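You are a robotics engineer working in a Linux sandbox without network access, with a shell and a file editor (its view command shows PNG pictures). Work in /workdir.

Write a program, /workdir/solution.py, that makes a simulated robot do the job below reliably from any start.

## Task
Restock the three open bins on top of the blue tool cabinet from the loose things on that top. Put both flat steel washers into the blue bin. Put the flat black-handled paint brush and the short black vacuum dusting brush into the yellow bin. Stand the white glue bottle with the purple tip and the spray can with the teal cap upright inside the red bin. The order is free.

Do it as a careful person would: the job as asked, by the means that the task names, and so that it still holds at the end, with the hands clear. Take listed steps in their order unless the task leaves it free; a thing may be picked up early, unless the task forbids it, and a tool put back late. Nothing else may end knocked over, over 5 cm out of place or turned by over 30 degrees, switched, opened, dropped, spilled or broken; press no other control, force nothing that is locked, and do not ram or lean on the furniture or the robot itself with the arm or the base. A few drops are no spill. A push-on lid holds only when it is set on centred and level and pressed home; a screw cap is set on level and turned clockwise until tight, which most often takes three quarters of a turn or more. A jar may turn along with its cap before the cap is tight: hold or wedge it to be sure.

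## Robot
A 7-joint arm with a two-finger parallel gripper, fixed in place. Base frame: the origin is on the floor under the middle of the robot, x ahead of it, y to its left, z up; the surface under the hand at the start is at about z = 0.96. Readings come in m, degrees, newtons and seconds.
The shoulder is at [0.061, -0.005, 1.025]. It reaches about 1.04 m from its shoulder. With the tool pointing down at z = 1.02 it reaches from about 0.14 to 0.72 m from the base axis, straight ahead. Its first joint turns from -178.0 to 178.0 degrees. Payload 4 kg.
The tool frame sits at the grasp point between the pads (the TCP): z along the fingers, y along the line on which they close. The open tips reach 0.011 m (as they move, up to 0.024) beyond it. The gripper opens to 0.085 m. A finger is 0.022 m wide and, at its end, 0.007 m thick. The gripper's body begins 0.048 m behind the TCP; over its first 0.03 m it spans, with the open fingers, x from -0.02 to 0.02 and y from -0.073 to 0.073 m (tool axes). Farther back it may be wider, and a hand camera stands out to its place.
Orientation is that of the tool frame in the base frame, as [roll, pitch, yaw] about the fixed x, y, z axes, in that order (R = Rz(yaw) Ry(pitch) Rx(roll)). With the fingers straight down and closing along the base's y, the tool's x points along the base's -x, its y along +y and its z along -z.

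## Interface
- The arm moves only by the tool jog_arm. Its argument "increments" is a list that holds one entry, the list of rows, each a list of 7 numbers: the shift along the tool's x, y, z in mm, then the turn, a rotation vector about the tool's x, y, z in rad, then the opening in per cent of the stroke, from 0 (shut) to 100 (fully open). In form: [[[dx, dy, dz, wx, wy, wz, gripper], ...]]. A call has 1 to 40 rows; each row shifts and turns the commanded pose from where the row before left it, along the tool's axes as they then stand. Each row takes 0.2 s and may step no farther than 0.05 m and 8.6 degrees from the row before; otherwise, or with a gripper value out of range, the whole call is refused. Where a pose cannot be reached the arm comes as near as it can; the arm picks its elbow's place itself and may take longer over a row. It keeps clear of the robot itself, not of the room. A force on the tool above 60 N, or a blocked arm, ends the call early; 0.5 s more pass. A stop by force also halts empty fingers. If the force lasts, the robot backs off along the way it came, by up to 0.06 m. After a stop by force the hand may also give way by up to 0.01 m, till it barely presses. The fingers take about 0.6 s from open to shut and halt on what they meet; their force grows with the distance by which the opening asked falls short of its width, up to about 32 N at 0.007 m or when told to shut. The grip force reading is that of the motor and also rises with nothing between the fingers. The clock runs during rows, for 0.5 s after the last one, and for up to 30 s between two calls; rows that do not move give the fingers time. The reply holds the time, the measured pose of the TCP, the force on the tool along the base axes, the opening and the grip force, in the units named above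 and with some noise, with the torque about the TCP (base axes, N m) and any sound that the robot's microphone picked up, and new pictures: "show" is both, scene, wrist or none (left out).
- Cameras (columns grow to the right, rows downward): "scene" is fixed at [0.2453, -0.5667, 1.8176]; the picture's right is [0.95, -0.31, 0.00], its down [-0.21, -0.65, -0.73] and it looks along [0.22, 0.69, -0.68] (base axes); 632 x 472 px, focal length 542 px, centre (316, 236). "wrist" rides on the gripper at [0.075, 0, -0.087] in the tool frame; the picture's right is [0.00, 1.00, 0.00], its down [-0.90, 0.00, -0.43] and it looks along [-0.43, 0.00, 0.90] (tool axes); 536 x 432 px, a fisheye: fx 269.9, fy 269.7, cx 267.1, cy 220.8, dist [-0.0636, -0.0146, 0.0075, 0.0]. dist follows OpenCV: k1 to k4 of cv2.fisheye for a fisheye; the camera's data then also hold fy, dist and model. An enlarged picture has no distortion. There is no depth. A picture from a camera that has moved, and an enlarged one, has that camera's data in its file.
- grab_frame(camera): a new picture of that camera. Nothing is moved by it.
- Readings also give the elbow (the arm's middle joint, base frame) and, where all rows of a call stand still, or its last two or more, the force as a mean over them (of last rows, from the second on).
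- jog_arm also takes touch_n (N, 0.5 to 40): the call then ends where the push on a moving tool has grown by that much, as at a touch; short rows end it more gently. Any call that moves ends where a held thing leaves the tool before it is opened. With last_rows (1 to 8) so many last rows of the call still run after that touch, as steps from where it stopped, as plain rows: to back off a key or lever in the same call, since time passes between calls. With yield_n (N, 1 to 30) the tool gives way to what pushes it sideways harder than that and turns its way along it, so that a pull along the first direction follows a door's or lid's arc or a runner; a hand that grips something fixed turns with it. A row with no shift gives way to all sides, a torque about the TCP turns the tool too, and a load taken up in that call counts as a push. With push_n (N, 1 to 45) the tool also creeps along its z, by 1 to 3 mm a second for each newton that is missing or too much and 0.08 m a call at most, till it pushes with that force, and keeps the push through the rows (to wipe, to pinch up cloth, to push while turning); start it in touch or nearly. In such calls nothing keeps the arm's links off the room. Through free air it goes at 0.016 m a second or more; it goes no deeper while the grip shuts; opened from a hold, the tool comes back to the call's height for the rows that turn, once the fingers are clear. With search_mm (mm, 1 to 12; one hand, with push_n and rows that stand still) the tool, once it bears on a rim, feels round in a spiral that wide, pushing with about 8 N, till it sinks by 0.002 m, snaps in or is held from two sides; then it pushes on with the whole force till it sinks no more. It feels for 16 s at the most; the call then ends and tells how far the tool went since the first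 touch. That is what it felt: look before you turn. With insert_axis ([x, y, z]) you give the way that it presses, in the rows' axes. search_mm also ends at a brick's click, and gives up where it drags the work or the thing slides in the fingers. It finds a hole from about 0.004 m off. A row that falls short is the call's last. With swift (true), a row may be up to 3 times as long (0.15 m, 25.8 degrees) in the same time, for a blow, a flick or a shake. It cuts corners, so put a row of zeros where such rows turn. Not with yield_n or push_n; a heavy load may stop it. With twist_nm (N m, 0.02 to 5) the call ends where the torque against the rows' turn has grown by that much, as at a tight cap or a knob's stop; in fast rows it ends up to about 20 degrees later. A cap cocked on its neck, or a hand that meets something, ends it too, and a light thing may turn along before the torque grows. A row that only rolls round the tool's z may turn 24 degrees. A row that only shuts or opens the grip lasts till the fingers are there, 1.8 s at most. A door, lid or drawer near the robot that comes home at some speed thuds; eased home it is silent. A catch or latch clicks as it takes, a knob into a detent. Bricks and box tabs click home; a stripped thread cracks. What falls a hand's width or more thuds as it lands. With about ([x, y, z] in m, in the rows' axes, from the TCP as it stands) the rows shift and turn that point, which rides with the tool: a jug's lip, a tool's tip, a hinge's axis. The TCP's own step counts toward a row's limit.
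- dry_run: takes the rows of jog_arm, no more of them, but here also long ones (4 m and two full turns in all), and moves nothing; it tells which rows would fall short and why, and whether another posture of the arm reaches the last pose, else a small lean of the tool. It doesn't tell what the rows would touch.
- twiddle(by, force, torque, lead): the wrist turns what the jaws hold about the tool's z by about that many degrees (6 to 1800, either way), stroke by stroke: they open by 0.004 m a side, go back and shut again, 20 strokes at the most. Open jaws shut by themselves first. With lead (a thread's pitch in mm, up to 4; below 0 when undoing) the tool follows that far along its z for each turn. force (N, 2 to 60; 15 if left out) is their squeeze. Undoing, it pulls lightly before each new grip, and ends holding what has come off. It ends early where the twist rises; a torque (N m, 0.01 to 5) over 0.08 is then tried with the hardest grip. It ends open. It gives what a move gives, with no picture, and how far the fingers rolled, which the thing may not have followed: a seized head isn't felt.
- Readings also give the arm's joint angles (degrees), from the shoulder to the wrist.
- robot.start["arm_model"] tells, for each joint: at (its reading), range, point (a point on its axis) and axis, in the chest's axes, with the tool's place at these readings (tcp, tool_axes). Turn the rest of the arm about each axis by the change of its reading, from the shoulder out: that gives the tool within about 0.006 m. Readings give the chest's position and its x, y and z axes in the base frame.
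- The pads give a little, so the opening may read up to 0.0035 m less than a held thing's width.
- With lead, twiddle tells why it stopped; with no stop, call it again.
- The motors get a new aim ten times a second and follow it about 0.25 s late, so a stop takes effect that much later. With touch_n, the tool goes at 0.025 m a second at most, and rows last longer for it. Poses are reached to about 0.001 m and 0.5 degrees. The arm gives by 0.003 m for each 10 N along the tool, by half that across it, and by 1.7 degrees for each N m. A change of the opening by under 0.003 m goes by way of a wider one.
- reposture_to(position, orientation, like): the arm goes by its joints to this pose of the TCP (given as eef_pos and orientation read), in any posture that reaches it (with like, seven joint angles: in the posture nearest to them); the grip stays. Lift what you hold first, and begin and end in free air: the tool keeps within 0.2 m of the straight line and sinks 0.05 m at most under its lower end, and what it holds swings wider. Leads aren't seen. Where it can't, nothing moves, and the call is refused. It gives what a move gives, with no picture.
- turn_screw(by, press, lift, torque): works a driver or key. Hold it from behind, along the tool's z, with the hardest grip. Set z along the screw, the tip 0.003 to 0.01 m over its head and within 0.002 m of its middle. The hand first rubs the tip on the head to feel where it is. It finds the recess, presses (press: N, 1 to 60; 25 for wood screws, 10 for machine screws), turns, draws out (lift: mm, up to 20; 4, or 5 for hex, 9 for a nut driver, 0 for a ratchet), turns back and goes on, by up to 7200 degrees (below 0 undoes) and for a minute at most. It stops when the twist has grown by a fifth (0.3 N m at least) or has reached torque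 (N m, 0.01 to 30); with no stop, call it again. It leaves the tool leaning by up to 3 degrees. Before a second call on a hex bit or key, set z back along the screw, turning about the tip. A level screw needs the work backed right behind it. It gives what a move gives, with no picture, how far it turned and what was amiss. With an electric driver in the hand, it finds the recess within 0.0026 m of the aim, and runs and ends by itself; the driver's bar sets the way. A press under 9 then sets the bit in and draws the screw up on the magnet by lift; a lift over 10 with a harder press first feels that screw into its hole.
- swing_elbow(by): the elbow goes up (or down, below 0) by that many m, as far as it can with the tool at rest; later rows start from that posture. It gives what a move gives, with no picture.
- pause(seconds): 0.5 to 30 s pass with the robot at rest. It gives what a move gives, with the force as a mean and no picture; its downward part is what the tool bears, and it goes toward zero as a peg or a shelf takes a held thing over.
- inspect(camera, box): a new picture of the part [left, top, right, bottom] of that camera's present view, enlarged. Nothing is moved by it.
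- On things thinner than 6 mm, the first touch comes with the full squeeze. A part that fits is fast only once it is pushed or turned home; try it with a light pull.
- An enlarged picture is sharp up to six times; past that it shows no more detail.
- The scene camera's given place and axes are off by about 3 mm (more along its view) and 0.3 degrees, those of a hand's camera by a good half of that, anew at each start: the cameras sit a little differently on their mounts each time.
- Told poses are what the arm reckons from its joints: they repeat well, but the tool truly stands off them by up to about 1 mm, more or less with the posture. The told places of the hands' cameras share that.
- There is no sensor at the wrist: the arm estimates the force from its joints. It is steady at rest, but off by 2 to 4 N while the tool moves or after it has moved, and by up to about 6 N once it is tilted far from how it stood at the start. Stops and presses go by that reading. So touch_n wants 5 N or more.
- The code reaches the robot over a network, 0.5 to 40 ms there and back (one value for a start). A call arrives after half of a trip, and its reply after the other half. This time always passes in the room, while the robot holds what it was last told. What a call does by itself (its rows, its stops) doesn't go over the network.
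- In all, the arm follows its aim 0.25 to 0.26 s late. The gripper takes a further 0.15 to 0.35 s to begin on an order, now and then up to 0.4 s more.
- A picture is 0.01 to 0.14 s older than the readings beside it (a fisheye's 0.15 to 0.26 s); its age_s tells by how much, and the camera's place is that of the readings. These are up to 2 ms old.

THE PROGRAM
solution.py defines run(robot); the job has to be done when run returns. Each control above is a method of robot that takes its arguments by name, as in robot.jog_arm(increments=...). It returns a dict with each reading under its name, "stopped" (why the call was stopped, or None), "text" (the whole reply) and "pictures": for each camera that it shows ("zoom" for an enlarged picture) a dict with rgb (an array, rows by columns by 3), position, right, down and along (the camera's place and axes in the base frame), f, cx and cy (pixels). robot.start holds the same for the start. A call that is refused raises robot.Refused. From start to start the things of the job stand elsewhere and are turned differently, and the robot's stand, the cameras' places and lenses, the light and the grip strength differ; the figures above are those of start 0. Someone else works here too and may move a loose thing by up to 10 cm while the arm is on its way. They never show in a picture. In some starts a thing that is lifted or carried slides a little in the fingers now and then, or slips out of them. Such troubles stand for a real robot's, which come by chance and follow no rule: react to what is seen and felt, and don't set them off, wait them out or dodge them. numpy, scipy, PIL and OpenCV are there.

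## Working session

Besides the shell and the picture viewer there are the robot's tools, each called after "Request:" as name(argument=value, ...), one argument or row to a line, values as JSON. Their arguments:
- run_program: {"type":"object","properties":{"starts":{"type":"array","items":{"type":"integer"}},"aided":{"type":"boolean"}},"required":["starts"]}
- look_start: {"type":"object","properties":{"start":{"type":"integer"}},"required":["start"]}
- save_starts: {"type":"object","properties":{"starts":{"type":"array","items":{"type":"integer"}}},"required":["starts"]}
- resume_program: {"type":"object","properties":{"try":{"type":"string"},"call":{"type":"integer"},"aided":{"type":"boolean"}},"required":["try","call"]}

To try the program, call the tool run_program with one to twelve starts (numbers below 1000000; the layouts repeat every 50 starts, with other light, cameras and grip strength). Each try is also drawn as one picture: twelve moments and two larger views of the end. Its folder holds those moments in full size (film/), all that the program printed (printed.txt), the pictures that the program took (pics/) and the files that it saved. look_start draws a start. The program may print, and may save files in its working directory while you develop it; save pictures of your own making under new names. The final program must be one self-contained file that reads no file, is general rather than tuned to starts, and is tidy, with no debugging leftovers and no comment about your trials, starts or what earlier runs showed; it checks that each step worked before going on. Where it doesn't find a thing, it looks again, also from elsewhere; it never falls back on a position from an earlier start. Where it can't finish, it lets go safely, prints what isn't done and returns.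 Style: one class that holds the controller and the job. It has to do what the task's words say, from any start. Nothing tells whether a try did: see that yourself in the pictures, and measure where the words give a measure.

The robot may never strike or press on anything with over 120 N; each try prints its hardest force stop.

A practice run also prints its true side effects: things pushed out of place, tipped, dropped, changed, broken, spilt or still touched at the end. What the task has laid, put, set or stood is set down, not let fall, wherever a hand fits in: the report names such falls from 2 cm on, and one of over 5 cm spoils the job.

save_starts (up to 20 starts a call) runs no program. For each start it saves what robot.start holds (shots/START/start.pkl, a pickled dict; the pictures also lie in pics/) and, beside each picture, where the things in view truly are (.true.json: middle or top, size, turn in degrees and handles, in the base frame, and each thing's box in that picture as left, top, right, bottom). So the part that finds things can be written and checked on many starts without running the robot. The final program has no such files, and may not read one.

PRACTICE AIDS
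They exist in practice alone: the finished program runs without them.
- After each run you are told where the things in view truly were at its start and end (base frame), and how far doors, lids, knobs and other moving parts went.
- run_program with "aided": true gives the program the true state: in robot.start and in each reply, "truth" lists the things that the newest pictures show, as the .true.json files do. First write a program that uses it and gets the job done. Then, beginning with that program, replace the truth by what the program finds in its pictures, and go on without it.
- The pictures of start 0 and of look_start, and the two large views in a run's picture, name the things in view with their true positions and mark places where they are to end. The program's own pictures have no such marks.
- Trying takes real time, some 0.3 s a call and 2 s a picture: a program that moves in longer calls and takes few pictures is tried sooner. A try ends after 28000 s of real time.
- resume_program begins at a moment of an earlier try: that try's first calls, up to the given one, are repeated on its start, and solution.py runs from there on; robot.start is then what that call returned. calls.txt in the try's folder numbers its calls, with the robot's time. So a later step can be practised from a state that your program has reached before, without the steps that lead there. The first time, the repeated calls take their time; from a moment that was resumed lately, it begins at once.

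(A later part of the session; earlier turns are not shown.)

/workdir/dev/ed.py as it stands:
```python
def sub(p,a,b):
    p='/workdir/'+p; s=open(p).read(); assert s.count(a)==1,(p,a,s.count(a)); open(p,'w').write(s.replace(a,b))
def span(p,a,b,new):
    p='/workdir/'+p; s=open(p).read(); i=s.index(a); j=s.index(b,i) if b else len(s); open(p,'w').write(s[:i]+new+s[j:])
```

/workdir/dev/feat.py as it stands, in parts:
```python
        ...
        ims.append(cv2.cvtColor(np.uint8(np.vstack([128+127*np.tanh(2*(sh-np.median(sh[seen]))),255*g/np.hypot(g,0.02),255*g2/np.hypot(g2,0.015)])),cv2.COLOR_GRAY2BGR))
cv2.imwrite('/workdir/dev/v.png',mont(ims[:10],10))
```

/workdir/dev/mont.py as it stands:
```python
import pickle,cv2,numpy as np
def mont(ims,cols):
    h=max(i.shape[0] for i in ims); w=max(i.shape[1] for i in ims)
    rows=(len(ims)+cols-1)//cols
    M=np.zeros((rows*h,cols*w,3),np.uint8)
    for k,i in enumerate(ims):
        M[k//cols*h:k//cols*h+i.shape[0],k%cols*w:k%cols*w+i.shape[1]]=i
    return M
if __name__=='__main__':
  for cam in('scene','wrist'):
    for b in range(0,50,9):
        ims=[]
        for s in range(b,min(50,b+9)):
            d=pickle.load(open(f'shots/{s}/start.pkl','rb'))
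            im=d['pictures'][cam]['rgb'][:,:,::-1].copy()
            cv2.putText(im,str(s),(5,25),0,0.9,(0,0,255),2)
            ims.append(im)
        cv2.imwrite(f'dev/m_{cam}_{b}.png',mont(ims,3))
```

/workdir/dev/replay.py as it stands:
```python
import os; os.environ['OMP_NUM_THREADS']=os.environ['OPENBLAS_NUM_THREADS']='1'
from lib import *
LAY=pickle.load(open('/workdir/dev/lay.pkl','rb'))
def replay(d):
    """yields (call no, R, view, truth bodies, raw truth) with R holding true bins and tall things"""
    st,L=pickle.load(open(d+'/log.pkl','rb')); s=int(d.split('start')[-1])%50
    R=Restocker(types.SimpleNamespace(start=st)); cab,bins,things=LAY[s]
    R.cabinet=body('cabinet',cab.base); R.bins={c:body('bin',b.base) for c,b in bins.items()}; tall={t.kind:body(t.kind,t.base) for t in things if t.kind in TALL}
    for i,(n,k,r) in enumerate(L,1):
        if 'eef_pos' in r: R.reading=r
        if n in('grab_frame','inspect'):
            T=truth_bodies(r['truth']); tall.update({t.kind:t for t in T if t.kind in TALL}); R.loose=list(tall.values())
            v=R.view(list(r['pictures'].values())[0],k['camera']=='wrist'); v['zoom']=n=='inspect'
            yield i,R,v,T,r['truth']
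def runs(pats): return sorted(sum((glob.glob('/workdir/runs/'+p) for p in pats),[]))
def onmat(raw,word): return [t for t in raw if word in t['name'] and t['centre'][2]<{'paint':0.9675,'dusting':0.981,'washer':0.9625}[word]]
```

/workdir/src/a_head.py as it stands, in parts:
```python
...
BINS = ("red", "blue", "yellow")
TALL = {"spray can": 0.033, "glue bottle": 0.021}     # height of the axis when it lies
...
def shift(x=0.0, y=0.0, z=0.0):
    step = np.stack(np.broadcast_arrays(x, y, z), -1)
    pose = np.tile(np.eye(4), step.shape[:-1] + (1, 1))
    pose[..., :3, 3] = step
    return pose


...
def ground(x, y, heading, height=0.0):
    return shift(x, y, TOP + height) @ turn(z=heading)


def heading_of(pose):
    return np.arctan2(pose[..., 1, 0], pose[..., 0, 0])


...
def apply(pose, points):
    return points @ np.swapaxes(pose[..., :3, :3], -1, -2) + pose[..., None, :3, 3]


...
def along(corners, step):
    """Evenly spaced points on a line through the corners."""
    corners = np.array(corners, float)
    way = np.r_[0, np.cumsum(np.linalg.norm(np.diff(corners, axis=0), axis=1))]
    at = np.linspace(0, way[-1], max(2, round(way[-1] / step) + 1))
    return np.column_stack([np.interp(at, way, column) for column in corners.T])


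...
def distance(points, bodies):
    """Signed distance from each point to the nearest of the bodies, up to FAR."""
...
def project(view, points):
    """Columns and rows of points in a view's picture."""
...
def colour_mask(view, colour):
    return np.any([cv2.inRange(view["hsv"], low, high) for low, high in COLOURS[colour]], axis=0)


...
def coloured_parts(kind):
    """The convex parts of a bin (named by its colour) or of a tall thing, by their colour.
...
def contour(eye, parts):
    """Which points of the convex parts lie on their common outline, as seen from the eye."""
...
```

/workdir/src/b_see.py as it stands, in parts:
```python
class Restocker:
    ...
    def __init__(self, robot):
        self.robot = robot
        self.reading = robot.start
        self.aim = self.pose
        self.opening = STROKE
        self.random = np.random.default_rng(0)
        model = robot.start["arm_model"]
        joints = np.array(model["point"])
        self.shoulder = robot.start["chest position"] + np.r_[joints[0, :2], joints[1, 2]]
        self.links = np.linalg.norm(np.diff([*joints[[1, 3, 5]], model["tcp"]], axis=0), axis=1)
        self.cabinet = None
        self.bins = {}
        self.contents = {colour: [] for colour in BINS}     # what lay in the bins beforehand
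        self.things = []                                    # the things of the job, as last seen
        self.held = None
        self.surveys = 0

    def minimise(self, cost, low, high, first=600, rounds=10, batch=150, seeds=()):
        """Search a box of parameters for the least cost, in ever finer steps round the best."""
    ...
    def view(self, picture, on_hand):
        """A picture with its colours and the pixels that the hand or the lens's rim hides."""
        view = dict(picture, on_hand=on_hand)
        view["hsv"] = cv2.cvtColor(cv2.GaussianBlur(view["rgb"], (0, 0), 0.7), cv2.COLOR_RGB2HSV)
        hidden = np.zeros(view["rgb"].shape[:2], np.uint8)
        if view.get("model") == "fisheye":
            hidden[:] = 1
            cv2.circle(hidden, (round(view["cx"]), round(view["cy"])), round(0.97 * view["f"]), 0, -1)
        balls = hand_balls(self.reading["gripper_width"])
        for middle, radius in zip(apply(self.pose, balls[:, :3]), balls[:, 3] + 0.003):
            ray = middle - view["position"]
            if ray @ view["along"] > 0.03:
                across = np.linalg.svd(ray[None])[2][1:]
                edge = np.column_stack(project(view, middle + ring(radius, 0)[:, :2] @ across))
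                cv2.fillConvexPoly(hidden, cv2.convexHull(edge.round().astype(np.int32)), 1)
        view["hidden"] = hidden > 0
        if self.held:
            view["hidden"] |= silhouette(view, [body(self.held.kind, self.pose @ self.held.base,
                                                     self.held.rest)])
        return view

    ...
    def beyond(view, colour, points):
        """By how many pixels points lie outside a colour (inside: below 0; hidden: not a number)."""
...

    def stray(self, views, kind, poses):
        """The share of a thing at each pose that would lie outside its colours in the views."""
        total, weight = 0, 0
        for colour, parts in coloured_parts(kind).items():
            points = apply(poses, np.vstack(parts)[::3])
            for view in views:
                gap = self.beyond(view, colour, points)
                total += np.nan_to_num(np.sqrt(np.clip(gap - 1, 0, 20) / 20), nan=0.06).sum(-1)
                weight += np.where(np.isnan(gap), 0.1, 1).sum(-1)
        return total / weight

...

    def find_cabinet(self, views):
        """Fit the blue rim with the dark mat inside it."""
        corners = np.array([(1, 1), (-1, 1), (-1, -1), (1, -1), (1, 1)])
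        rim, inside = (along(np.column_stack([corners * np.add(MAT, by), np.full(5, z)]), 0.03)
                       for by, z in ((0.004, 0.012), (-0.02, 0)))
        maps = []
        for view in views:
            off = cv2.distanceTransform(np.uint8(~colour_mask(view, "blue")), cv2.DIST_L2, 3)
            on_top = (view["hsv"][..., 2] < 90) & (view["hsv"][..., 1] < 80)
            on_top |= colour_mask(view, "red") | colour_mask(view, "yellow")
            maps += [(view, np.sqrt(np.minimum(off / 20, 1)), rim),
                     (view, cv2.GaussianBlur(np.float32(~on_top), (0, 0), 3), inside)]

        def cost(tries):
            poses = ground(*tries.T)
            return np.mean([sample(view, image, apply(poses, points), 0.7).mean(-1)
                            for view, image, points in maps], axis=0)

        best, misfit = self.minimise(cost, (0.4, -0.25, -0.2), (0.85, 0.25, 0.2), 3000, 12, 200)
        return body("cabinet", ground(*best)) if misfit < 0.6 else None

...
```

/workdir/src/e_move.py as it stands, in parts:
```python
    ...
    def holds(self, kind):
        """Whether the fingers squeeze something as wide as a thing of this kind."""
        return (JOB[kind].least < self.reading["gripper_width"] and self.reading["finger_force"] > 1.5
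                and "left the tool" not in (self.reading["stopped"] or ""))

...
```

```bash
cd /workdir; cat dev/lib.py; sed -i 's/R.loose=list(tall.values())/R.things=list(tall.values())/' dev/replay.py
cat > dev/ov.py <<'EOF'
# ov.py run scale cols calls...  : pictures with colour masks and true outlines
from replay import *
from mont import mont
d=runs([sys.argv[1]])[0]; sc=float(sys.argv[2]); cols=int(sys.argv[3]); want=[int(a) for a in sys.argv[4:]]
ims=[]
for i,R,v,T,raw in replay(d):
    if i not in want: continue
    a=v['rgb'].copy(); m=np.zeros_like(a)
    for c,col in dict(white=(200,200,200),red=(255,0,0),yellow=(255,255,0),blue=(0,0,255),teal=(0,255,200),purple=(255,0,255)).items(): m[colour_mask(v,c)]=col
    m[v['hidden']]=m[v['hidden']]//3+(0,60,0)
    for nm,t in [*R.bins.items(),*[(t.kind,t) for t in R.things]]:
        for c,parts in coloured_parts(nm).items():
            for x,y in zip(*project(v,apply(t.base,np.vstack(parts)[::3]))):
                if abs(x)<2000 and abs(y)<2000: cv2.circle(m,(int(x),int(y)),1,(0,255,0),-1)
    for im in (a,m): ims.append(cv2.resize(im[...,::-1],None,fx=sc,fy=sc,interpolation=cv2.INTER_AREA))
cv2.imwrite('/workdir/dev/v.png',mont(ims,cols))
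EOF
cd dev; python3 ov.py 019_start69 0.7 4 97 98 108 109 143 144
```

```text
import sys,glob,json,pickle,time,types,numpy as np,cv2
src=''.join(open(f).read() for f in sorted(glob.glob('/workdir/src/[a-y]_*.py')))
open('/workdir/dev/core.py','w').write(src)
sys.path.insert(0,'/workdir/dev')
from core import *
NAMES={'black dusting brush attachment':'dusting brush','black-handled paint brush':'paint brush','contact cleaner can':'spray can','glue bottle':'glue bottle','parts bin':'bin','washer':'washer'}
def truth_bodies(things):
    out=[]
    for t in things:
        k=NAMES.get(t['name'])
        if not k: continue
        c=t.get('centre',t.get('top')); yaw=np.radians(t['yaw'])
        if k=='dusting brush': b=body(k,ground(c[0],c[1],yaw+np.radians(87))@shift(0,0.0145),lying(0.018,-1.9))
        else: b=body(k,ground(c[0],c[1],yaw+np.pi/2))
        if not any(o.kind==k and np.linalg.norm(o.base[:2,3]-b.base[:2,3])<0.005 for o in out): out.append(b)
    return out
def start(s):
    d=pickle.load(open(f'/workdir/shots/{s}/start.pkl','rb'))
    T=sum((json.load(open(f'/workdir/shots/{s}/pics/000_{c}.true.json'))['things'] for c in('scene','wrist')),[])
    return d,truth_bodies(T)
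def err(b,T):
    if b is None: return 'NONE'
    c=[t for t in T if t.kind==b.kind]
    if not c: return '?'
    t=min(c,key=lambda t:np.linalg.norm(t.base[:2,3]-b.base[:2,3])); d=1000*(b.base[:2,3]-t.base[:2,3])
    return f"({d[0]:.0f},{d[1]:.0f}"+(f",{np.degrees(wrap(heading_of(b.base)-heading_of(t.base))):.0f}" if b.kind in('bin','paint brush','dusting brush') else '')+')'
```

View /workdir/dev/v.png

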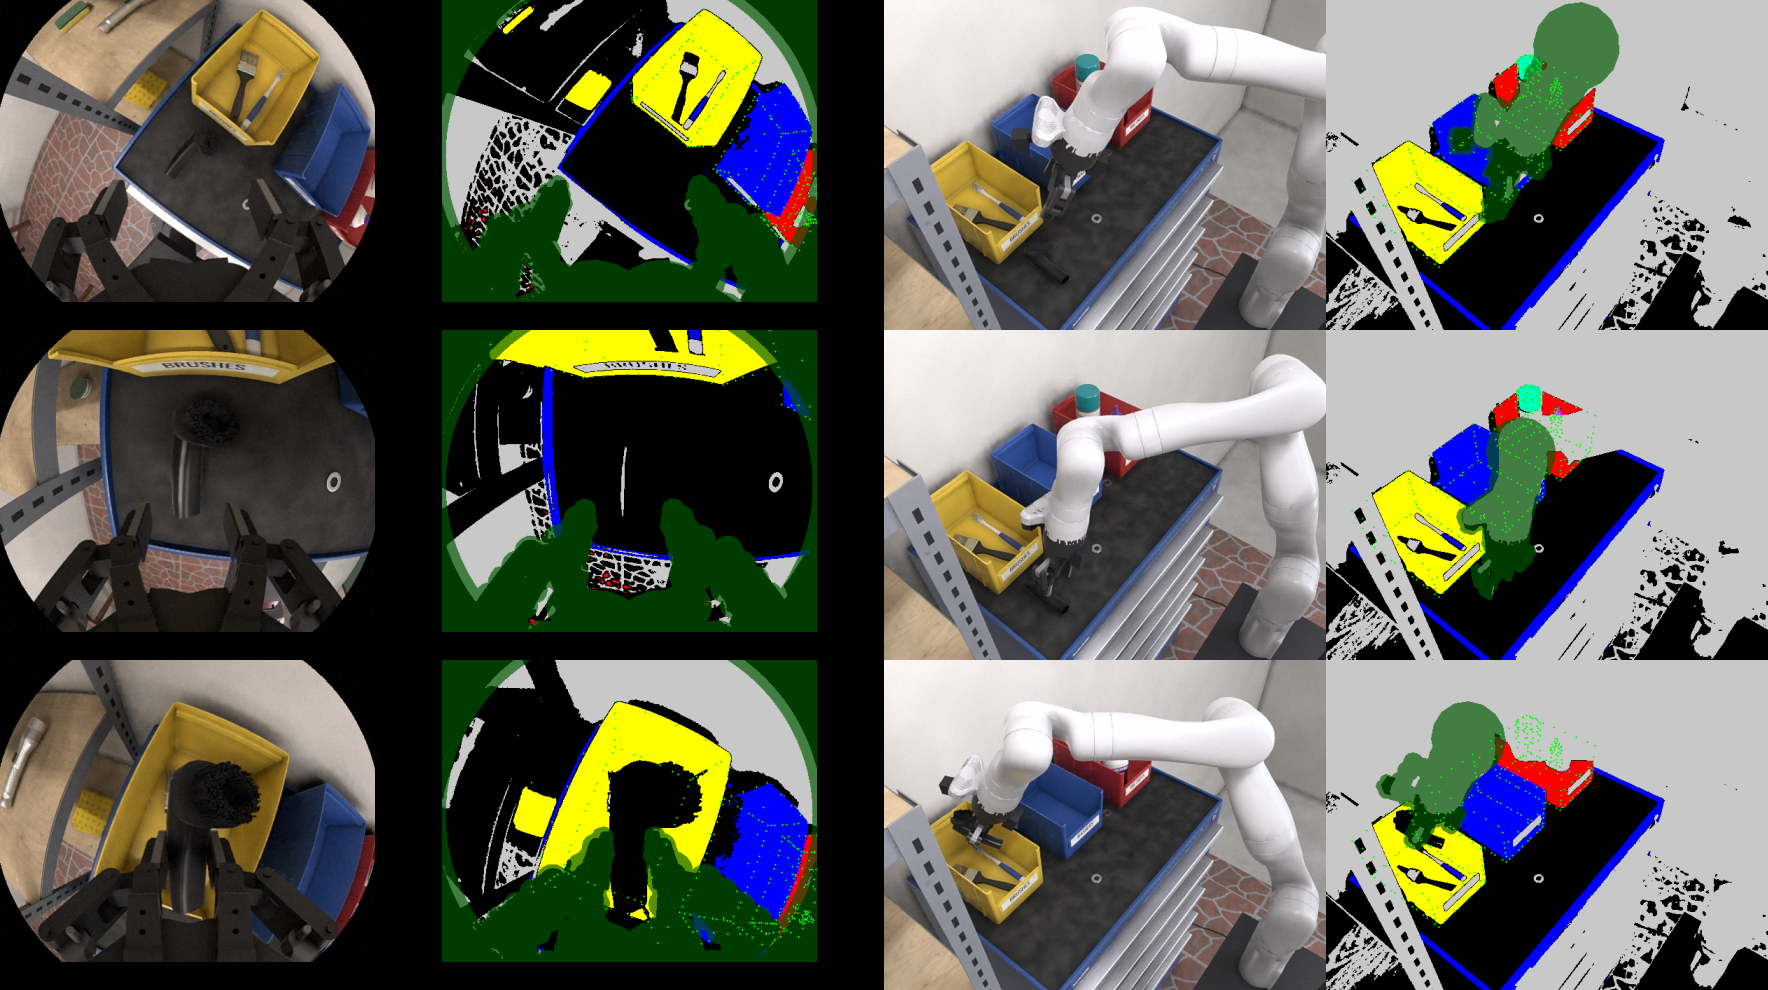

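```bash
cd /workdir; grep -E "TROUBLE| bin |MOVED|lying|drag|ADD|BIN" runs/019_start71/notes.txt | cut -c1-170; sed -n '/^#106 /,/^#113 /p' runs/019_start71/notes.txt | cut -c1-220;  sed -n '/^#205 /,/^#227 /p' runs/019_start71/notes.txt | grep -v round | cut -c1-200
```

```text
    [3] bin red [0.61, 0.78, 0.63, 0.77, 0.67, 0.87, 0.62, 0.77, 0.6, 0.77, 0.62, 0.77]
    [3] TROUBLE the red bin is not to be seen
    [6] bin red [0.45, 0.83, 0.41, 0.75, 0.48, 0.88, 0.41, 0.75, 0.49, 0.79, 0.41, 0.75]
    [6] BIN red [0.705, -0.192] 0.004
    [7] bin blue [0.44, 0.78, 0.27, 0.7]
    [7] BIN blue [0.64, 0.005] -4.906
    [8] bin yellow [0.43, 0.6, 0.36, 0.67]
    [8] BIN yellow [0.706, 0.248] -0.407
    [8] ADD spray can [0.486, -0.238, 0.96] -0.206
    [8] ADD glue bottle [0.438, 0.051, 0.96] -0.206
    [9] ADD washer [0.546, -0.166, 0.96] -0.206
    [9] ADD washer [0.49, 0.167, 0.96] -0.206
    [11] ADD paint brush [0.682, 0.125, 0.96] 1.652
    [17] ADD dusting brush [0.506, 0.265, 0.96] 1.47
    [18] BIN red [0.704, -0.19] -0.49
    [23] BIN red [0.703, -0.19] -0.714
    [23] ADD spray can [0.748, -0.189, 0.96] -0.714
    [27] MOVED red
    [27] BIN red [0.717, -0.226] 4.506
    [27] MOVED spray can
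    [33] MOVED red
    [33] BIN red [0.705, -0.191] -0.51
    [33] MOVED spray can
    [34] BIN red [0.703, -0.191] -0.627
    [34] ADD glue bottle [0.652, -0.178, 0.96] -0.627
    [35] BIN yellow [0.705, 0.248] -0.011
    [35] MOVED red
    [35] BIN red [0.73, -0.232] 4.165
    [35] MOVED glue bottle
    [43] drag paint brush [-0.005, 1.575, -0.198, 0.05, -0.174, 0.01, -1.43, -0.049] 3.242
    [51] drag paint brush [0.034, -1.377, 0.165, -0.367, -0.136, -0.022, 3.433, 0.0] 2.529
    [51] MOVED spray can
    [57] BIN yellow [0.705, 0.246] 0.351
    [58] ADD paint brush [0.703, 0.273, 0.964] 3.481
    [63] BIN yellow [0.704, 0.246] 0.588
    [63] ADD dusting brush [0.686, 0.241, 0.964] 16.504
    [64] BIN blue [0.641, 0.005] -4.733
    [67] TROUBLE the grip on the washer failed
    [68] bin red [0.38, 0.62, 0.54, 0.65]
    [68] BIN red [0.704, -0.19] -0.308
    [69] bin blue [0.23, 0.72, 0.35, 0.81]
    [69] BIN blue [0.642, 0.005] -4.976
    [70] bin yellow [0.35, 0.71, 0.54, 0.66]
    [70] BIN yellow [0.705, 0.246] 0.27
    [70] lying spray can 1.204
    [70] ADD spray can [0.747, -0.189, 0.96] -0.206
    [70] ADD glue bottle [0.651, -0.178, 0.96] -0.206
    [71] ADD washer [0.491, 0.166, 0.96] -0.206
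    [71] BIN red [0.706, -0.19] -0.423
    [72] MOVED red
    [72] BIN red [0.713, -0.207] 7.385
    [72] MOVED glue bottle
    [72] BIN blue [0.643, 0.005] -5.185
    [72] BIN yellow [0.706, 0.246] 0.033
    [73] BIN blue [0.643, 0.005] -4.56
    [76] MOVED spray can
    [77] BIN blue [0.642, 0.005] -5.002
    [77] ADD washer [0.623, 0.039, 0.964] -5.002
    [77] TROUBLE a washer is not to be seen
    [80] bin red [0.43, 0.71, 0.46, 0.69, 0.46, 0.71, 0.42, 0.73, 0.45, 0.74, 0.5, 0.71]
    [80] BIN red [0.702, -0.192] -0.723
    [80] bin blue [0.38, 0.74, 0.28, 0.79]
    [80] BIN blue [0.642, 0.005] -4.973
    [81] bin yellow [0.41, 0.76, 0.37, 0.76]
    [81] BIN yellow [0.704, 0.245] 0.814
    [82] lying spray can 1.267
    [82] ADD spray can [0.746, -0.189, 0.96] -0.206
    [82] ADD glue bottle [0.65, -0.178, 0.96] -0.206
    [83] ADD washer [0.545, -0.165, 0.96] -0.206
    [89] drag washer [0.0, 0.077, 0.243, 0.004, -0.021, -0.001, -0.537, 0.0] 0.074
    [93] BIN blue [0.644, 0.006] -5.378
    [93] ADD washer [0.663, 0.034, 0.964] -5.378
#106 inspect {'camera': 'wrist', 'box': [167, 121, 363, 317]}
    [44] flat paint brush None [0.57, 0.41]
    [44] again paint brush [0.635, 0.136, 0.96] 0.245
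    [47] plan paint brush [4.041, 0.23, 0.0, -0.026, 0.025, -0.001, -0.365, 0.035, 0.076, 0.001, -0.009, 0.001, 0.168] 150.76
    [51] drag paint brush [0.034, -1.377, 0.165, -0.367, -0.136, -0.022, 3.433, 0.0] 2.529
    [51] way [0.0, 0.0, 0.0, 0.0, 0.0, 0.0, 0.047, 0.0] 0.0
#107 jog_arm 19  t 182.2 [0.5781, 0.133, 1.0507] [-158.8, -9.6, -78.9] F [0.5, -0.8, -0.3] w 0.0 16.1 q [20, 18, -2, 89, 16, 55, -106]  
#108 jog_arm 14 {'touch_n': 8} t 185.5 [0.6002, 0.127, 1.0004] [-158.9, -9.6, -78.9] F [-0.8, 0.8, 0.6] w 0.0 15.9 q [19, 23, -1, 92, 17, 47, -107]  
#109 jog_arm 9 {'touch_n': 6} t 187.9 [0.6006, 0.1273, 0.9904] [-158.9, -9.6, -78.9] F [0.7, -0.6, -0.5] w 0.0 16.1 q [19, 23, -1, 92, 18, 46, -107]  
#110 jog_arm 38  t 193.2 [0.5665, 0.1362, 1.0153] [-147.5, -6.9, -79.3] F [3.1, -0.3, 1.3] w 0.0 16.3 q [23, 13, 2, 108, 23, 30, -116] stopped in row 25: the arm was blocked (hand on something outside); the commanded pos
#111 jog_arm 6  t 195.0 [0.543, 0.1349, 1.0759] [-146.2, -6.6, -79.6] F [19.0, -0.4, 9.7] w 0.0 15.8 q [23, 6, 0, 105, 20, 39, -113]  
    [51] way [0.0, 0.0, 0.054, 0.0, 0.0, 0.0, 0.0, 0.0] 0.0
#112 jog_arm 19  t 199.4 [0.6007, 0.1316, 1.2064] [179.8, -22.7, 13.8] F [1.0, -1.1, -0.1] w 0.0849 0.0 q [8, 18, -10, 59, 4, 80, -2]  
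#113 swing_elbow  {'by': 0.3} t 200.2 [0.6006, 0.1317, 1.2067] [179.8, -22.7, 13.7] F [1.0, -1.5, -0.7] w 0.0849 0.0 q [8, 18, -10, 59, 4, 80, -2]  
#205 jog_arm 8  t 325.3 [0.6138, 0.0055, 1.2167] [179.8, -24.8, 0.5] F [0.7, 0.3, 0.1] w 0.0852 0.0 q [0, 16, -1, 61, 1, 78, 0]  
#206 grab_frame {'camera': 'wrist'}
#207 grab_frame {'camera': 'scene'}
#208 inspect {'camera': 'wrist', 'box': [161, 114, 370, 323]}
    [73] refit 0.162
    [73] BIN blue [0.643, 0.005] -4.56
    [73] flat washer blue [0.16, 0.13, 0.12]
    [73] way [0.0, 0.0, 0.0, 0.0, 0.0, 0.0, 0.0, 0.0] 0.0
#209 jog_arm 8  t 327.8 [0.4645, 0.1563, 1.2177] [-180.0, -24.5, 20.8] F [1.6, -0.4, -0.5] w 0.0849 0.0 q [10, 0, -11, 80, 0, 75, 0]  
#210 grab_frame {'camera': 'wrist'}
#211 grab_frame {'camera': 'scene'}
#212 inspect {'camera': 'wrist', 'box': [168, 120, 364, 316]}
    [73] flat washer None [0.99, 0.2]
    [73] again washer [0.49, 0.166, 0.96] 0.001
    [75] plan washer [1.803, 0.0, 0.0, 0.0, -0.02, 0.028, 1.224, 0.014, -0.0, 0.001, -0.02, 0.002, 0.222] 0.23
    [75] way [0.0, 0.0, 0.0, 0.0, 0.0, 0.0, 0.0, 0.0] 0.0
#213 jog_arm 16  t 334.0 [0.4901, 0.1663, 1.0424] [-179.4, 0.0, 103.0] F [0.8, -0.9, -0.5] w 0.0384 0.0 q [8, 23, -20, 79, 8, 79, 75]  
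#214 grab_frame {'camera': 'wrist'}
#215 grab_frame {'camera': 'scene'}
#216 inspect {'camera': 'wrist', 'box': [93, 38, 442, 387]}
    [75] flat washer None [0.99, 0.21, 0.2]
    [75] again washer [0.492, 0.167, 0.96] 0.003
#217 jog_arm 13 {'touch_n': 8} t 337.6 [0.4895, 0.1661, 0.9872] [-179.4, 0.0, 103.0] F [0.0, 0.5, 0.3] w 0.0384 0.1 q [8, 25, -20, 87, 9, 70, 74]  
#218 jog_arm 10 {'touch_n': 6} t 339.7 [0.4895, 0.1664, 0.9825] [-179.8, 0.0, 103.0] F [0.1, 0.5, -0.1] w 0.0384 0.1 q [8, 25, -20, 88, 9, 69, 74] stopped in row 8: the force on the tool changed by as
#219 jog_arm 3  t 340.8 [0.4898, 0.1664, 0.9826] [-179.4, 0.1, 103.0] F [0.5, 0.0, 2.6] w 0.0384 0.0 q [8, 26, -20, 87, 9, 69, 74]  
#220 jog_arm 3  t 342.4 [0.4911, 0.1667, 0.9835] [-179.8, 0.0, 103.0] F [2.3, 0.1, 4.1] w 0.0261 1.0 q [8, 26, -20, 87, 9, 69, 74]  
#221 jog_arm 3  t 343.9 [0.4909, 0.1665, 0.9837] [-179.6, 0.1, 102.9] F [0.9, 0.5, 3.4] w 0.0237 4.8 q [8, 26, -20, 87, 9, 69, 74]  
#222 jog_arm 8  t 346.0 [0.4905, 0.1658, 1.0138] [-179.2, 0.2, 103.0] F [-0.2, 2.2, -1.1] w 0.0237 4.9 q [8, 24, -20, 83, 8, 75, 75]  
    [76] placing [-0.023, 0.031, 1.224, 0.01, 0.026, 0.001, 0.007, 0.003, 0.118] 0.177
    [76] way [0.0, 0.0, 0.146, 0.0, 0.0, 0.0, 0.026, 0.0] 0.0
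#223 jog_arm 20  t 351.0 [0.6301, 0.0415, 1.1335] [174.1, -3.6, 70.5] F [0.6, 1.3, -0.9] w 0.0237 4.6 q [-1, 33, -11, 46, 6, 94, 63]  
#224 grab_frame {'camera': 'wrist'}
#225 grab_frame {'camera': 'scene'}
#226 jog_arm 27 {'touch_n': 8} t 357.3 [0.6226, 0.0377, 1.0127] [-179.4, -1.3, 70.2] F [-0.2, -1.2, -0.7] w 0.0237 5.3 q [-2, 38, -11, 60, 6, 83, 63]  
#227 jog_arm 23 {'touch_n': 6} t 361.9 [0.6231, 0.0388, 0.988] [-179.4, -1.3, 70.2] F [1.0, 0.1, 0.6] w 0.0237 5.2 q [-3, 38, -11, 63, 6, 79, 63] stopped in row 21: the force on the tool changed by as
```

```bash
cd /workdir; sed -n '/^#94 /,/^#106 /p' runs/019_start71/notes.txt | grep -v round| cut -c1-220; grep -B12 -A40 "TROUBLE the grip" runs/019_start71/notes.txt | grep -E "jog|flat|tall" | cut -c1-200; cd dev; python3 ov.py 019_start71 0.62 4 11 14 17 19 96 106
```

```text
#94 grab_frame {'camera': 'wrist'}
#95 grab_frame {'camera': 'scene'}
    [35] MOVED red
    [35] BIN red [0.73, -0.232] 4.165
    [35] MOVED glue bottle
#96 inspect {'camera': 'wrist', 'box': [170, 120, 366, 315]}
    [35] flat paint brush None [0.82, 0.59]
    [35] again paint brush [0.683, 0.127, 0.96] 0.002
    [38] plan paint brush [1.429, 0.112, 0.0, -0.02, -0.026, 0.005, 0.363, -0.006, 0.019, 0.002, -0.003, -0.046, 0.15] 147.4
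    [43] drag paint brush [-0.005, 1.575, -0.198, 0.05, -0.174, 0.01, -1.43, -0.049] 3.242
    [43] way [0.0, 0.0, 0.0, 0.0, 0.0, 0.0, 0.0, 0.0] 0.01
#97 jog_arm 16  t 148.8 [0.6753, 0.134, 1.0542] [176.8, 11.4, 90.3] F [0.4, 1.2, 1.4] w 0.0 17.8 q [12, 51, -28, 29, 34, 104, 68]  
#98 jog_arm 14 {'touch_n': 8} t 152.1 [0.6782, 0.1219, 1.0008] [176.8, 11.3, 90.3] F [1.3, -0.1, 1.6] w 0.0 17.4 q [8, 51, -28, 42, 33, 93, 65]  
#99 jog_arm 9 {'touch_n': 6} t 154.1 [0.6778, 0.1219, 0.9958] [176.8, 11.3, 90.3] F [0.4, 1.1, 1.4] w 0.0 17.8 q [8, 51, -28, 42, 33, 92, 65] stopped in row 7: the force on the tool changed by as much as was asked; the c
#100 jog_arm 40  t 162.7 [0.5263, 0.1286, 0.9958] [176.7, 11.3, 90.2] F [3.4, 1.1, 6.8] w 0.0 17.6 q [3, 30, -32, 81, 28, 77, 51]  
#101 jog_arm 7  t 164.6 [0.5068, 0.1294, 0.9958] [176.8, 11.3, 90.2] F [1.2, 1.7, 5.5] w 0.0 17.7 q [3, 28, -32, 85, 27, 76, 50]  
#102 jog_arm 6  t 166.3 [0.5029, 0.1414, 1.0517] [177.0, 11.5, 90.3] F [0.4, 0.0, 0.6] w 0.0 17.8 q [5, 26, -33, 77, 25, 85, 52]  
    [43] way [0.0, 0.0, 0.0, 0.0, 0.0, 0.0, 0.0, 0.0] 0.0
#103 jog_arm 16  t 170.1 [0.6532, 0.1195, 1.2177] [179.9, -25.5, 11.7] F [-0.2, 0.0, -1.8] w 0.0849 0.0 q [2, 25, -18, 50, 10, 81, -5]  
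#104 grab_frame {'camera': 'wrist'}
#105 grab_frame {'camera': 'scene'}
#106 inspect {'camera': 'wrist', 'box': [167, 121, 363, 317]}
    [67] flat washer None [0.99, 0.36, 0.34]
#174 jog_arm 13 {'touch_n': 8} t 298.2 [0.5429, -0.1656, 1.0] [179.6, -1.0, 37.5] F [2.2, 0.4, 1.5] w 0.0375 0.1 q [-22, 29, -5, 76, 2, 74, 55] stopped in row 11: the force on the tool changed by as m
#175 jog_arm 3  t 299.3 [0.5429, -0.1657, 1.0] [179.7, -0.9, 37.5] F [0.0, 1.4, 2.6] w 0.0375 0.0 q [-22, 29, -5, 76, 2, 74, 55]  
#176 jog_arm 5  t 300.8 [0.5447, -0.1653, 1.0432] [-179.9, 0.6, 37.6] F [-0.2, 0.6, -0.5] w 0.0375 0.0 q [-21, 29, -5, 68, 3, 83, 55]  
#177 jog_arm 12  t 303.8 [0.6497, -0.1879, 1.2175] [179.5, -24.6, -17.5] F [2.0, -0.6, 0.1] w 0.0852 0.2 q [-15, 27, 6, 44, -3, 84, 2]  
#180 jog_arm 5  t 305.5 [0.6487, -0.0832, 1.2171] [179.7, -24.7, -8.0] F [0.9, -1.5, 0.4] w 0.0849 0.1 q [-6, 23, 3, 52, -1, 81, 1]  
#183 jog_arm 5  t 307.1 [0.6491, 0.0218, 1.2165] [179.8, -24.5, 2.2] F [-0.5, -0.5, 0.1] w 0.0849 0.0 q [2, 22, 0, 53, 0, 81, 0]  
#186 jog_arm 5  t 308.8 [0.6511, 0.1261, 1.2165] [179.9, -24.5, 11.9] F [0.5, -1.5, 0.5] w 0.0849 0.0 q [10, 25, -3, 49, 2, 82, -1]  
#189 jog_arm 5  t 310.4 [0.6524, 0.2312, 1.2161] [-179.7, -24.3, 21.2] F [0.3, -1.7, -1.1] w 0.0849 0.0 q [19, 31, -6, 38, 3, 86, -1]  
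    [70] tall spray can 0.36
    [70] tall glue bottle 0.242
    [71] flat washer None [0.26, 0.24, 0.24]
    [71] flat washer None [0.27, 0.27, 0.23]
    [71] flat washer None [0.38, 0.26, 0.23]
    [71] flat washer None [0.99, 0.26, 0.25]
    [71] flat washer None [0.26, 0.23, 0.19]
#193 jog_arm 13  t 317.5 [0.676, -0.1809, 1.2165] [179.4, -24.5, -16.0] F [0.1, -0.9, 0.8] w 0.0849 0.2 q [-14, 32, 5, 37, -3, 87, 1]  
```

View /workdir/dev/v.png

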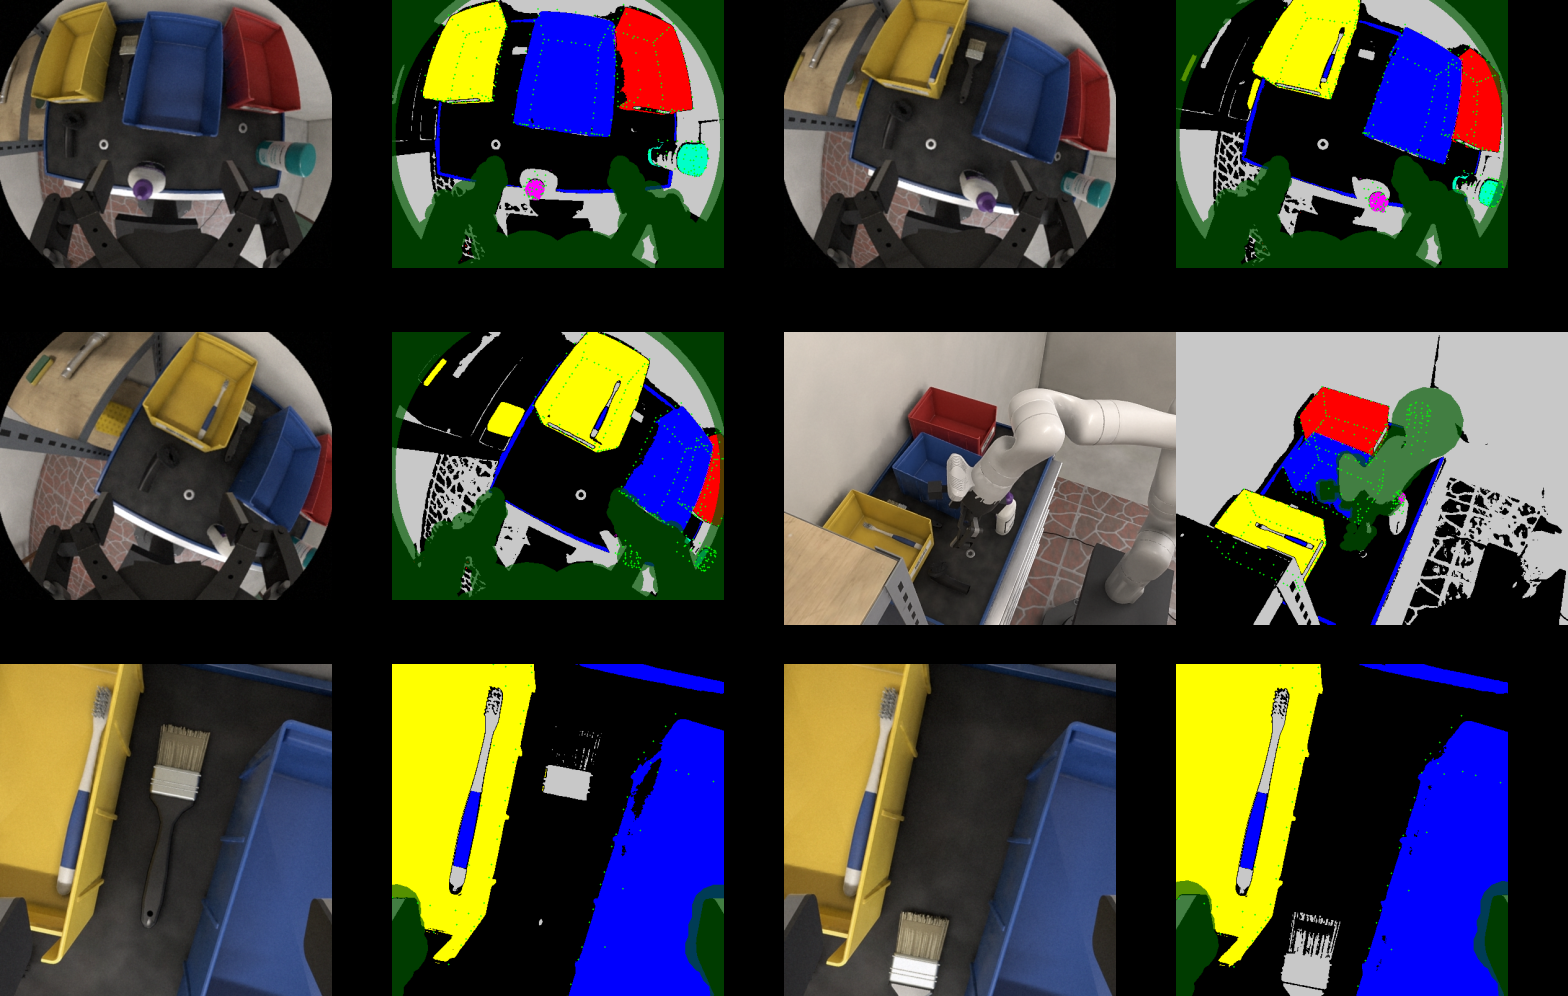

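```bash
cd /workdir; cat dev/ed.py; python3 - <<'EOF'
import sys; sys.path.insert(0,'dev')
from ed import *
B='src/b_see.py'
sub(B,'''        """A picture with its colours and the pixels that the hand or the lens's rim hides."""''','''        """A picture with its colours and the pixels that the arm or the lens's rim hides."""''')
sub(B,'''        for middle, radius in zip(apply(self.pose, balls[:, :3]), balls[:, 3] + 0.003):
''','''        forearm = apply(self.pose, np.array([(0, 0, -self.links[2]), (0, 0, -0.2)]))
        arm = along([self.shoulder - (0, 0, 0.3), self.shoulder, self.reading["elbow"], *forearm], 0.03)
        for middle, radius in [*zip(apply(self.pose, balls[:, :3]), balls[:, 3] + 0.003),
                               *((point, 0.075) for point in arm)]:
''')
span(B,'    def stray(','    def find_cabinet','''    def landmarks(self):
        """The bins by their colours and the tall things by their kinds."""
        return self.bins | {thing.kind: thing for thing in self.things if thing.kind in TALL}

    def in_sight(self, view, kind, pose, points):
        """Those points of a thing at a pose, if one is given, that no other landmark hides."""
        if pose is None:
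            return points
        rays = view["position"] - apply(pose, points)
        rays *= np.minimum(0.35 / np.linalg.norm(rays, axis=1, keepdims=True), 1)
        way = apply(pose, points) + np.linspace(0, 1, 60)[:, None, None] * rays
        others = [thing for name, thing in self.landmarks().items() if name != kind]
        return points[distance(way, others).min(0) > 0.003]

    def marks(self, views, kind, pose=None):
        """For each view and each colour of a thing, the points at which that colour is to be seen."""
        return [(view, colour, self.in_sight(view, kind, pose, np.vstack(parts)[::3]))
                for colour, parts in coloured_parts(kind).items() for view in views]

    def stray(self, marks, poses):
        """The share of a thing's marks that would lie outside their colours at each pose."""
        total, weight = 0.06, 0.1
        for view, colour, points in marks:
            gap = self.beyond(view, colour, apply(poses, points))
            total += np.nan_to_num(np.sqrt(np.clip(gap - 1, 0, 20) / 20), nan=0.06).sum(-1)
            weight += np.where(np.isnan(gap), 0.1, 1).sum(-1)
        return total / weight

    def fit(self, views, kind, near, span, rest=np.eye(4), first=600):
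        """The ground frame, within a span (x, y, heading) of another, that suits a thing's colours.

        Also gives the misfit: near 0 where its outline is seen there, 1 where it is not.
        """
        def stray(tries):
            return self.stray(marks, ground(*tries.T) @ rest)

        def misfit(tries):
            poses, total, weight = ground(*tries.T) @ rest, 1, 1
            for view, points in zip(views, edges):
                slack = 0.003 if view["on_hand"] else 0.012
                slack = 1 + slack * view["f"] / np.linalg.norm(placed[0][0] - view["position"])
                gap = np.abs(self.beyond(view, colour, apply(poses, points))) / slack
                trust = 1.0 if view["on_hand"] else 0.5
                total += trust * np.nan_to_num(1 - np.exp(-gap ** 2), nan=0.1).sum(-1)
                weight += trust * np.where(np.isnan(gap), 0.1, 1).sum(-1)
            return total / weight + (0 if kind in BINS else stray(tries))

        colour, parts = next(iter(coloured_parts(kind).items()))
        middle, fine = np.r_[near[:2, 3], heading_of(near)], np.minimum(span, (0.015, 0.015, 0.1))
        if span[0] > fine[0]:
            marks = self.marks(views, kind)
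            middle, _ = self.minimise(stray, middle - span, middle + span, first, 8, 100, [middle])
        for reach in (fine, fine / 3):
            pose = ground(*middle) @ rest
            marks, placed = self.marks(views, kind, pose), [apply(pose, part) for part in parts]
            edges = [self.in_sight(view, kind, pose, np.vstack(parts)[contour(view["position"], placed)])
                     for view in views]
            middle, cost = self.minimise(misfit, middle - reach, middle + reach, 80, 5, 30, [middle])
        return ground(*middle), cost

''')
EOF
grep -n "def find_cabinet" -B3 -A2 src/b_see.py
cat > dev/tround.py <<'EOF'
# false alarms and detection of look_round, from logs
from replay import *
rng=np.random.default_rng(0); rows=[]
for d in runs(sys.argv[1:]):
    last=None
    for i,R,v,T,raw in replay(d):
        if v['zoom']: continue
        if v['on_hand']: last=(i,v); continue
        if R.reading['finger_force']>3 or not last or last[0]!=i-1: continue
        views=[last[1],v]
        for name,t in R.landmarks().items():
            for moved in (0,1):
                a=rng.uniform(0,6.3); r=moved*rng.uniform(0.025,0.1); old=shift(r*np.cos(a),r*np.sin(a))@t.base
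                before=R.stray(R.marks(views,name,old),old)
                base,mis=R.fit(views,name,old,(0.12,0.12,0.4),t.rest,300)
                after=R.stray(R.marks(views,name,base),base)
                rows.append((d[-2:],i,name,r,before,after,mis,np.linalg.norm((base-t.base)[:2,3]),np.linalg.norm((last[1]['position']-t.base[:3,3])[:2])))
pickle.dump(rows,open('/tmp/round.pkl','wb'))
EOF
cd dev; time python3 tround.py '019_*'
```

```text
def sub(p,a,b):
    p='/workdir/'+p; s=open(p).read(); assert s.count(a)==1,(p,a,s.count(a)); open(p,'w').write(s.replace(a,b))
def span(p,a,b,new):
    p='/workdir/'+p; s=open(p).read(); i=s.index(a); j=s.index(b,i) if b else len(s); open(p,'w').write(s[:i]+new+s[j:])
128-            middle, cost = self.minimise(misfit, middle - reach, middle + reach, 80, 5, 30, [middle])
129-        return ground(*middle), cost
130-
131:    def find_cabinet(self, views):
132-        """Fit the blue rim with the dark mat inside it."""
133-        corners = np.array([(1, 1), (-1, 1), (-1, -1), (1, -1), (1, 1)])
real	0m53.045s
user	0m52.605s
sys	0m0.612s
```

```bash
cd /workdir/dev; cat > tround2.py <<'EOF'
import pickle,numpy as np
rows=pickle.load(open('/tmp/round.pkl','rb'))
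for grp in (('red','blue','yellow'),('spray can',),('glue bottle',)):
    A=np.array([r[3:] for r in rows if r[2] in grp]); r,b,a,m,e,dist=A.T; s=r==0
    print(grp,'n',s.sum(),'before at truth pct',np.percentile(b[s],[50,90,99,100]).round(2),'moved',np.percentile(b[~s],[1,10,50]).round(2),'gain at truth',np.percentile((b-a)[s],[90,99,100]).round(2))
    for g,mm in ((0.06,0.5),(0.1,0.5),(0.1,0.35),(0.15,0.4),(0.2,0.4)):
        f=(b-a>g)&(m<mm); print('  ',g,mm,'false',(f&s).sum(),'bad false',(f&s&(e>0.008)).sum(),'detect',round(f[~s].mean(),2),'near',round(f[~s&(dist<0.22)].mean(),2),'wrong fit',(f&~s&(e>0.01)).sum())
EOF
python3 tround2.py
```

```text
('red', 'blue', 'yellow') n 294 before at truth pct [0.09 0.26 0.44 0.54] moved [0.11 0.18 0.36] gain at truth [0.09 0.2  0.23]
   0.06 0.5 false 42 bad false 38 detect 0.83 near 0.88 wrong fit 63
   0.1 0.5 false 16 bad false 16 detect 0.77 near 0.85 wrong fit 57
   0.1 0.35 false 11 bad false 11 detect 0.62 near 0.76 wrong fit 24
   0.15 0.4 false 6 bad false 6 detect 0.59 near 0.69 wrong fit 33
   0.2 0.4 false 3 bad false 3 detect 0.48 near 0.58 wrong fit 26
('spray can',) n 98 before at truth pct [0.1 0.6 0.6 0.6] moved [0.22 0.34 0.6 ] gain at truth [0.06 0.2  0.22]
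   0.06 0.5 false 7 bad false 7 detect 0.68 near 1.0 wrong fit 10
   0.1 0.5 false 0 bad false 0 detect 0.68 near 1.0 wrong fit 10
   0.1 0.35 false 0 bad false 0 detect 0.63 near 0.95 wrong fit 7
   0.15 0.4 false 0 bad false 0 detect 0.63 near 0.95 wrong fit 7
   0.2 0.4 false 0 bad false 0 detect 0.61 near 0.92 wrong fit 7
('glue bottle',) n 98 before at truth pct [0.08 0.51 0.6  0.6 ] moved [0.36 0.46 0.65] gain at truth [0.07 0.24 0.24]
   0.06 0.5 false 3 bad false 3 detect 0.72 near 0.96 wrong fit 4
   0.1 0.5 false 0 bad false 0 detect 0.72 near 0.96 wrong fit 4
   0.1 0.35 false 0 bad false 0 detect 0.7 near 0.96 wrong fit 2
   0.15 0.4 false 0 bad false 0 detect 0.72 near 0.96 wrong fit 4
   0.2 0.4 false 0 bad false 0 detect 0.72 near 0.96 wrong fit 4
```

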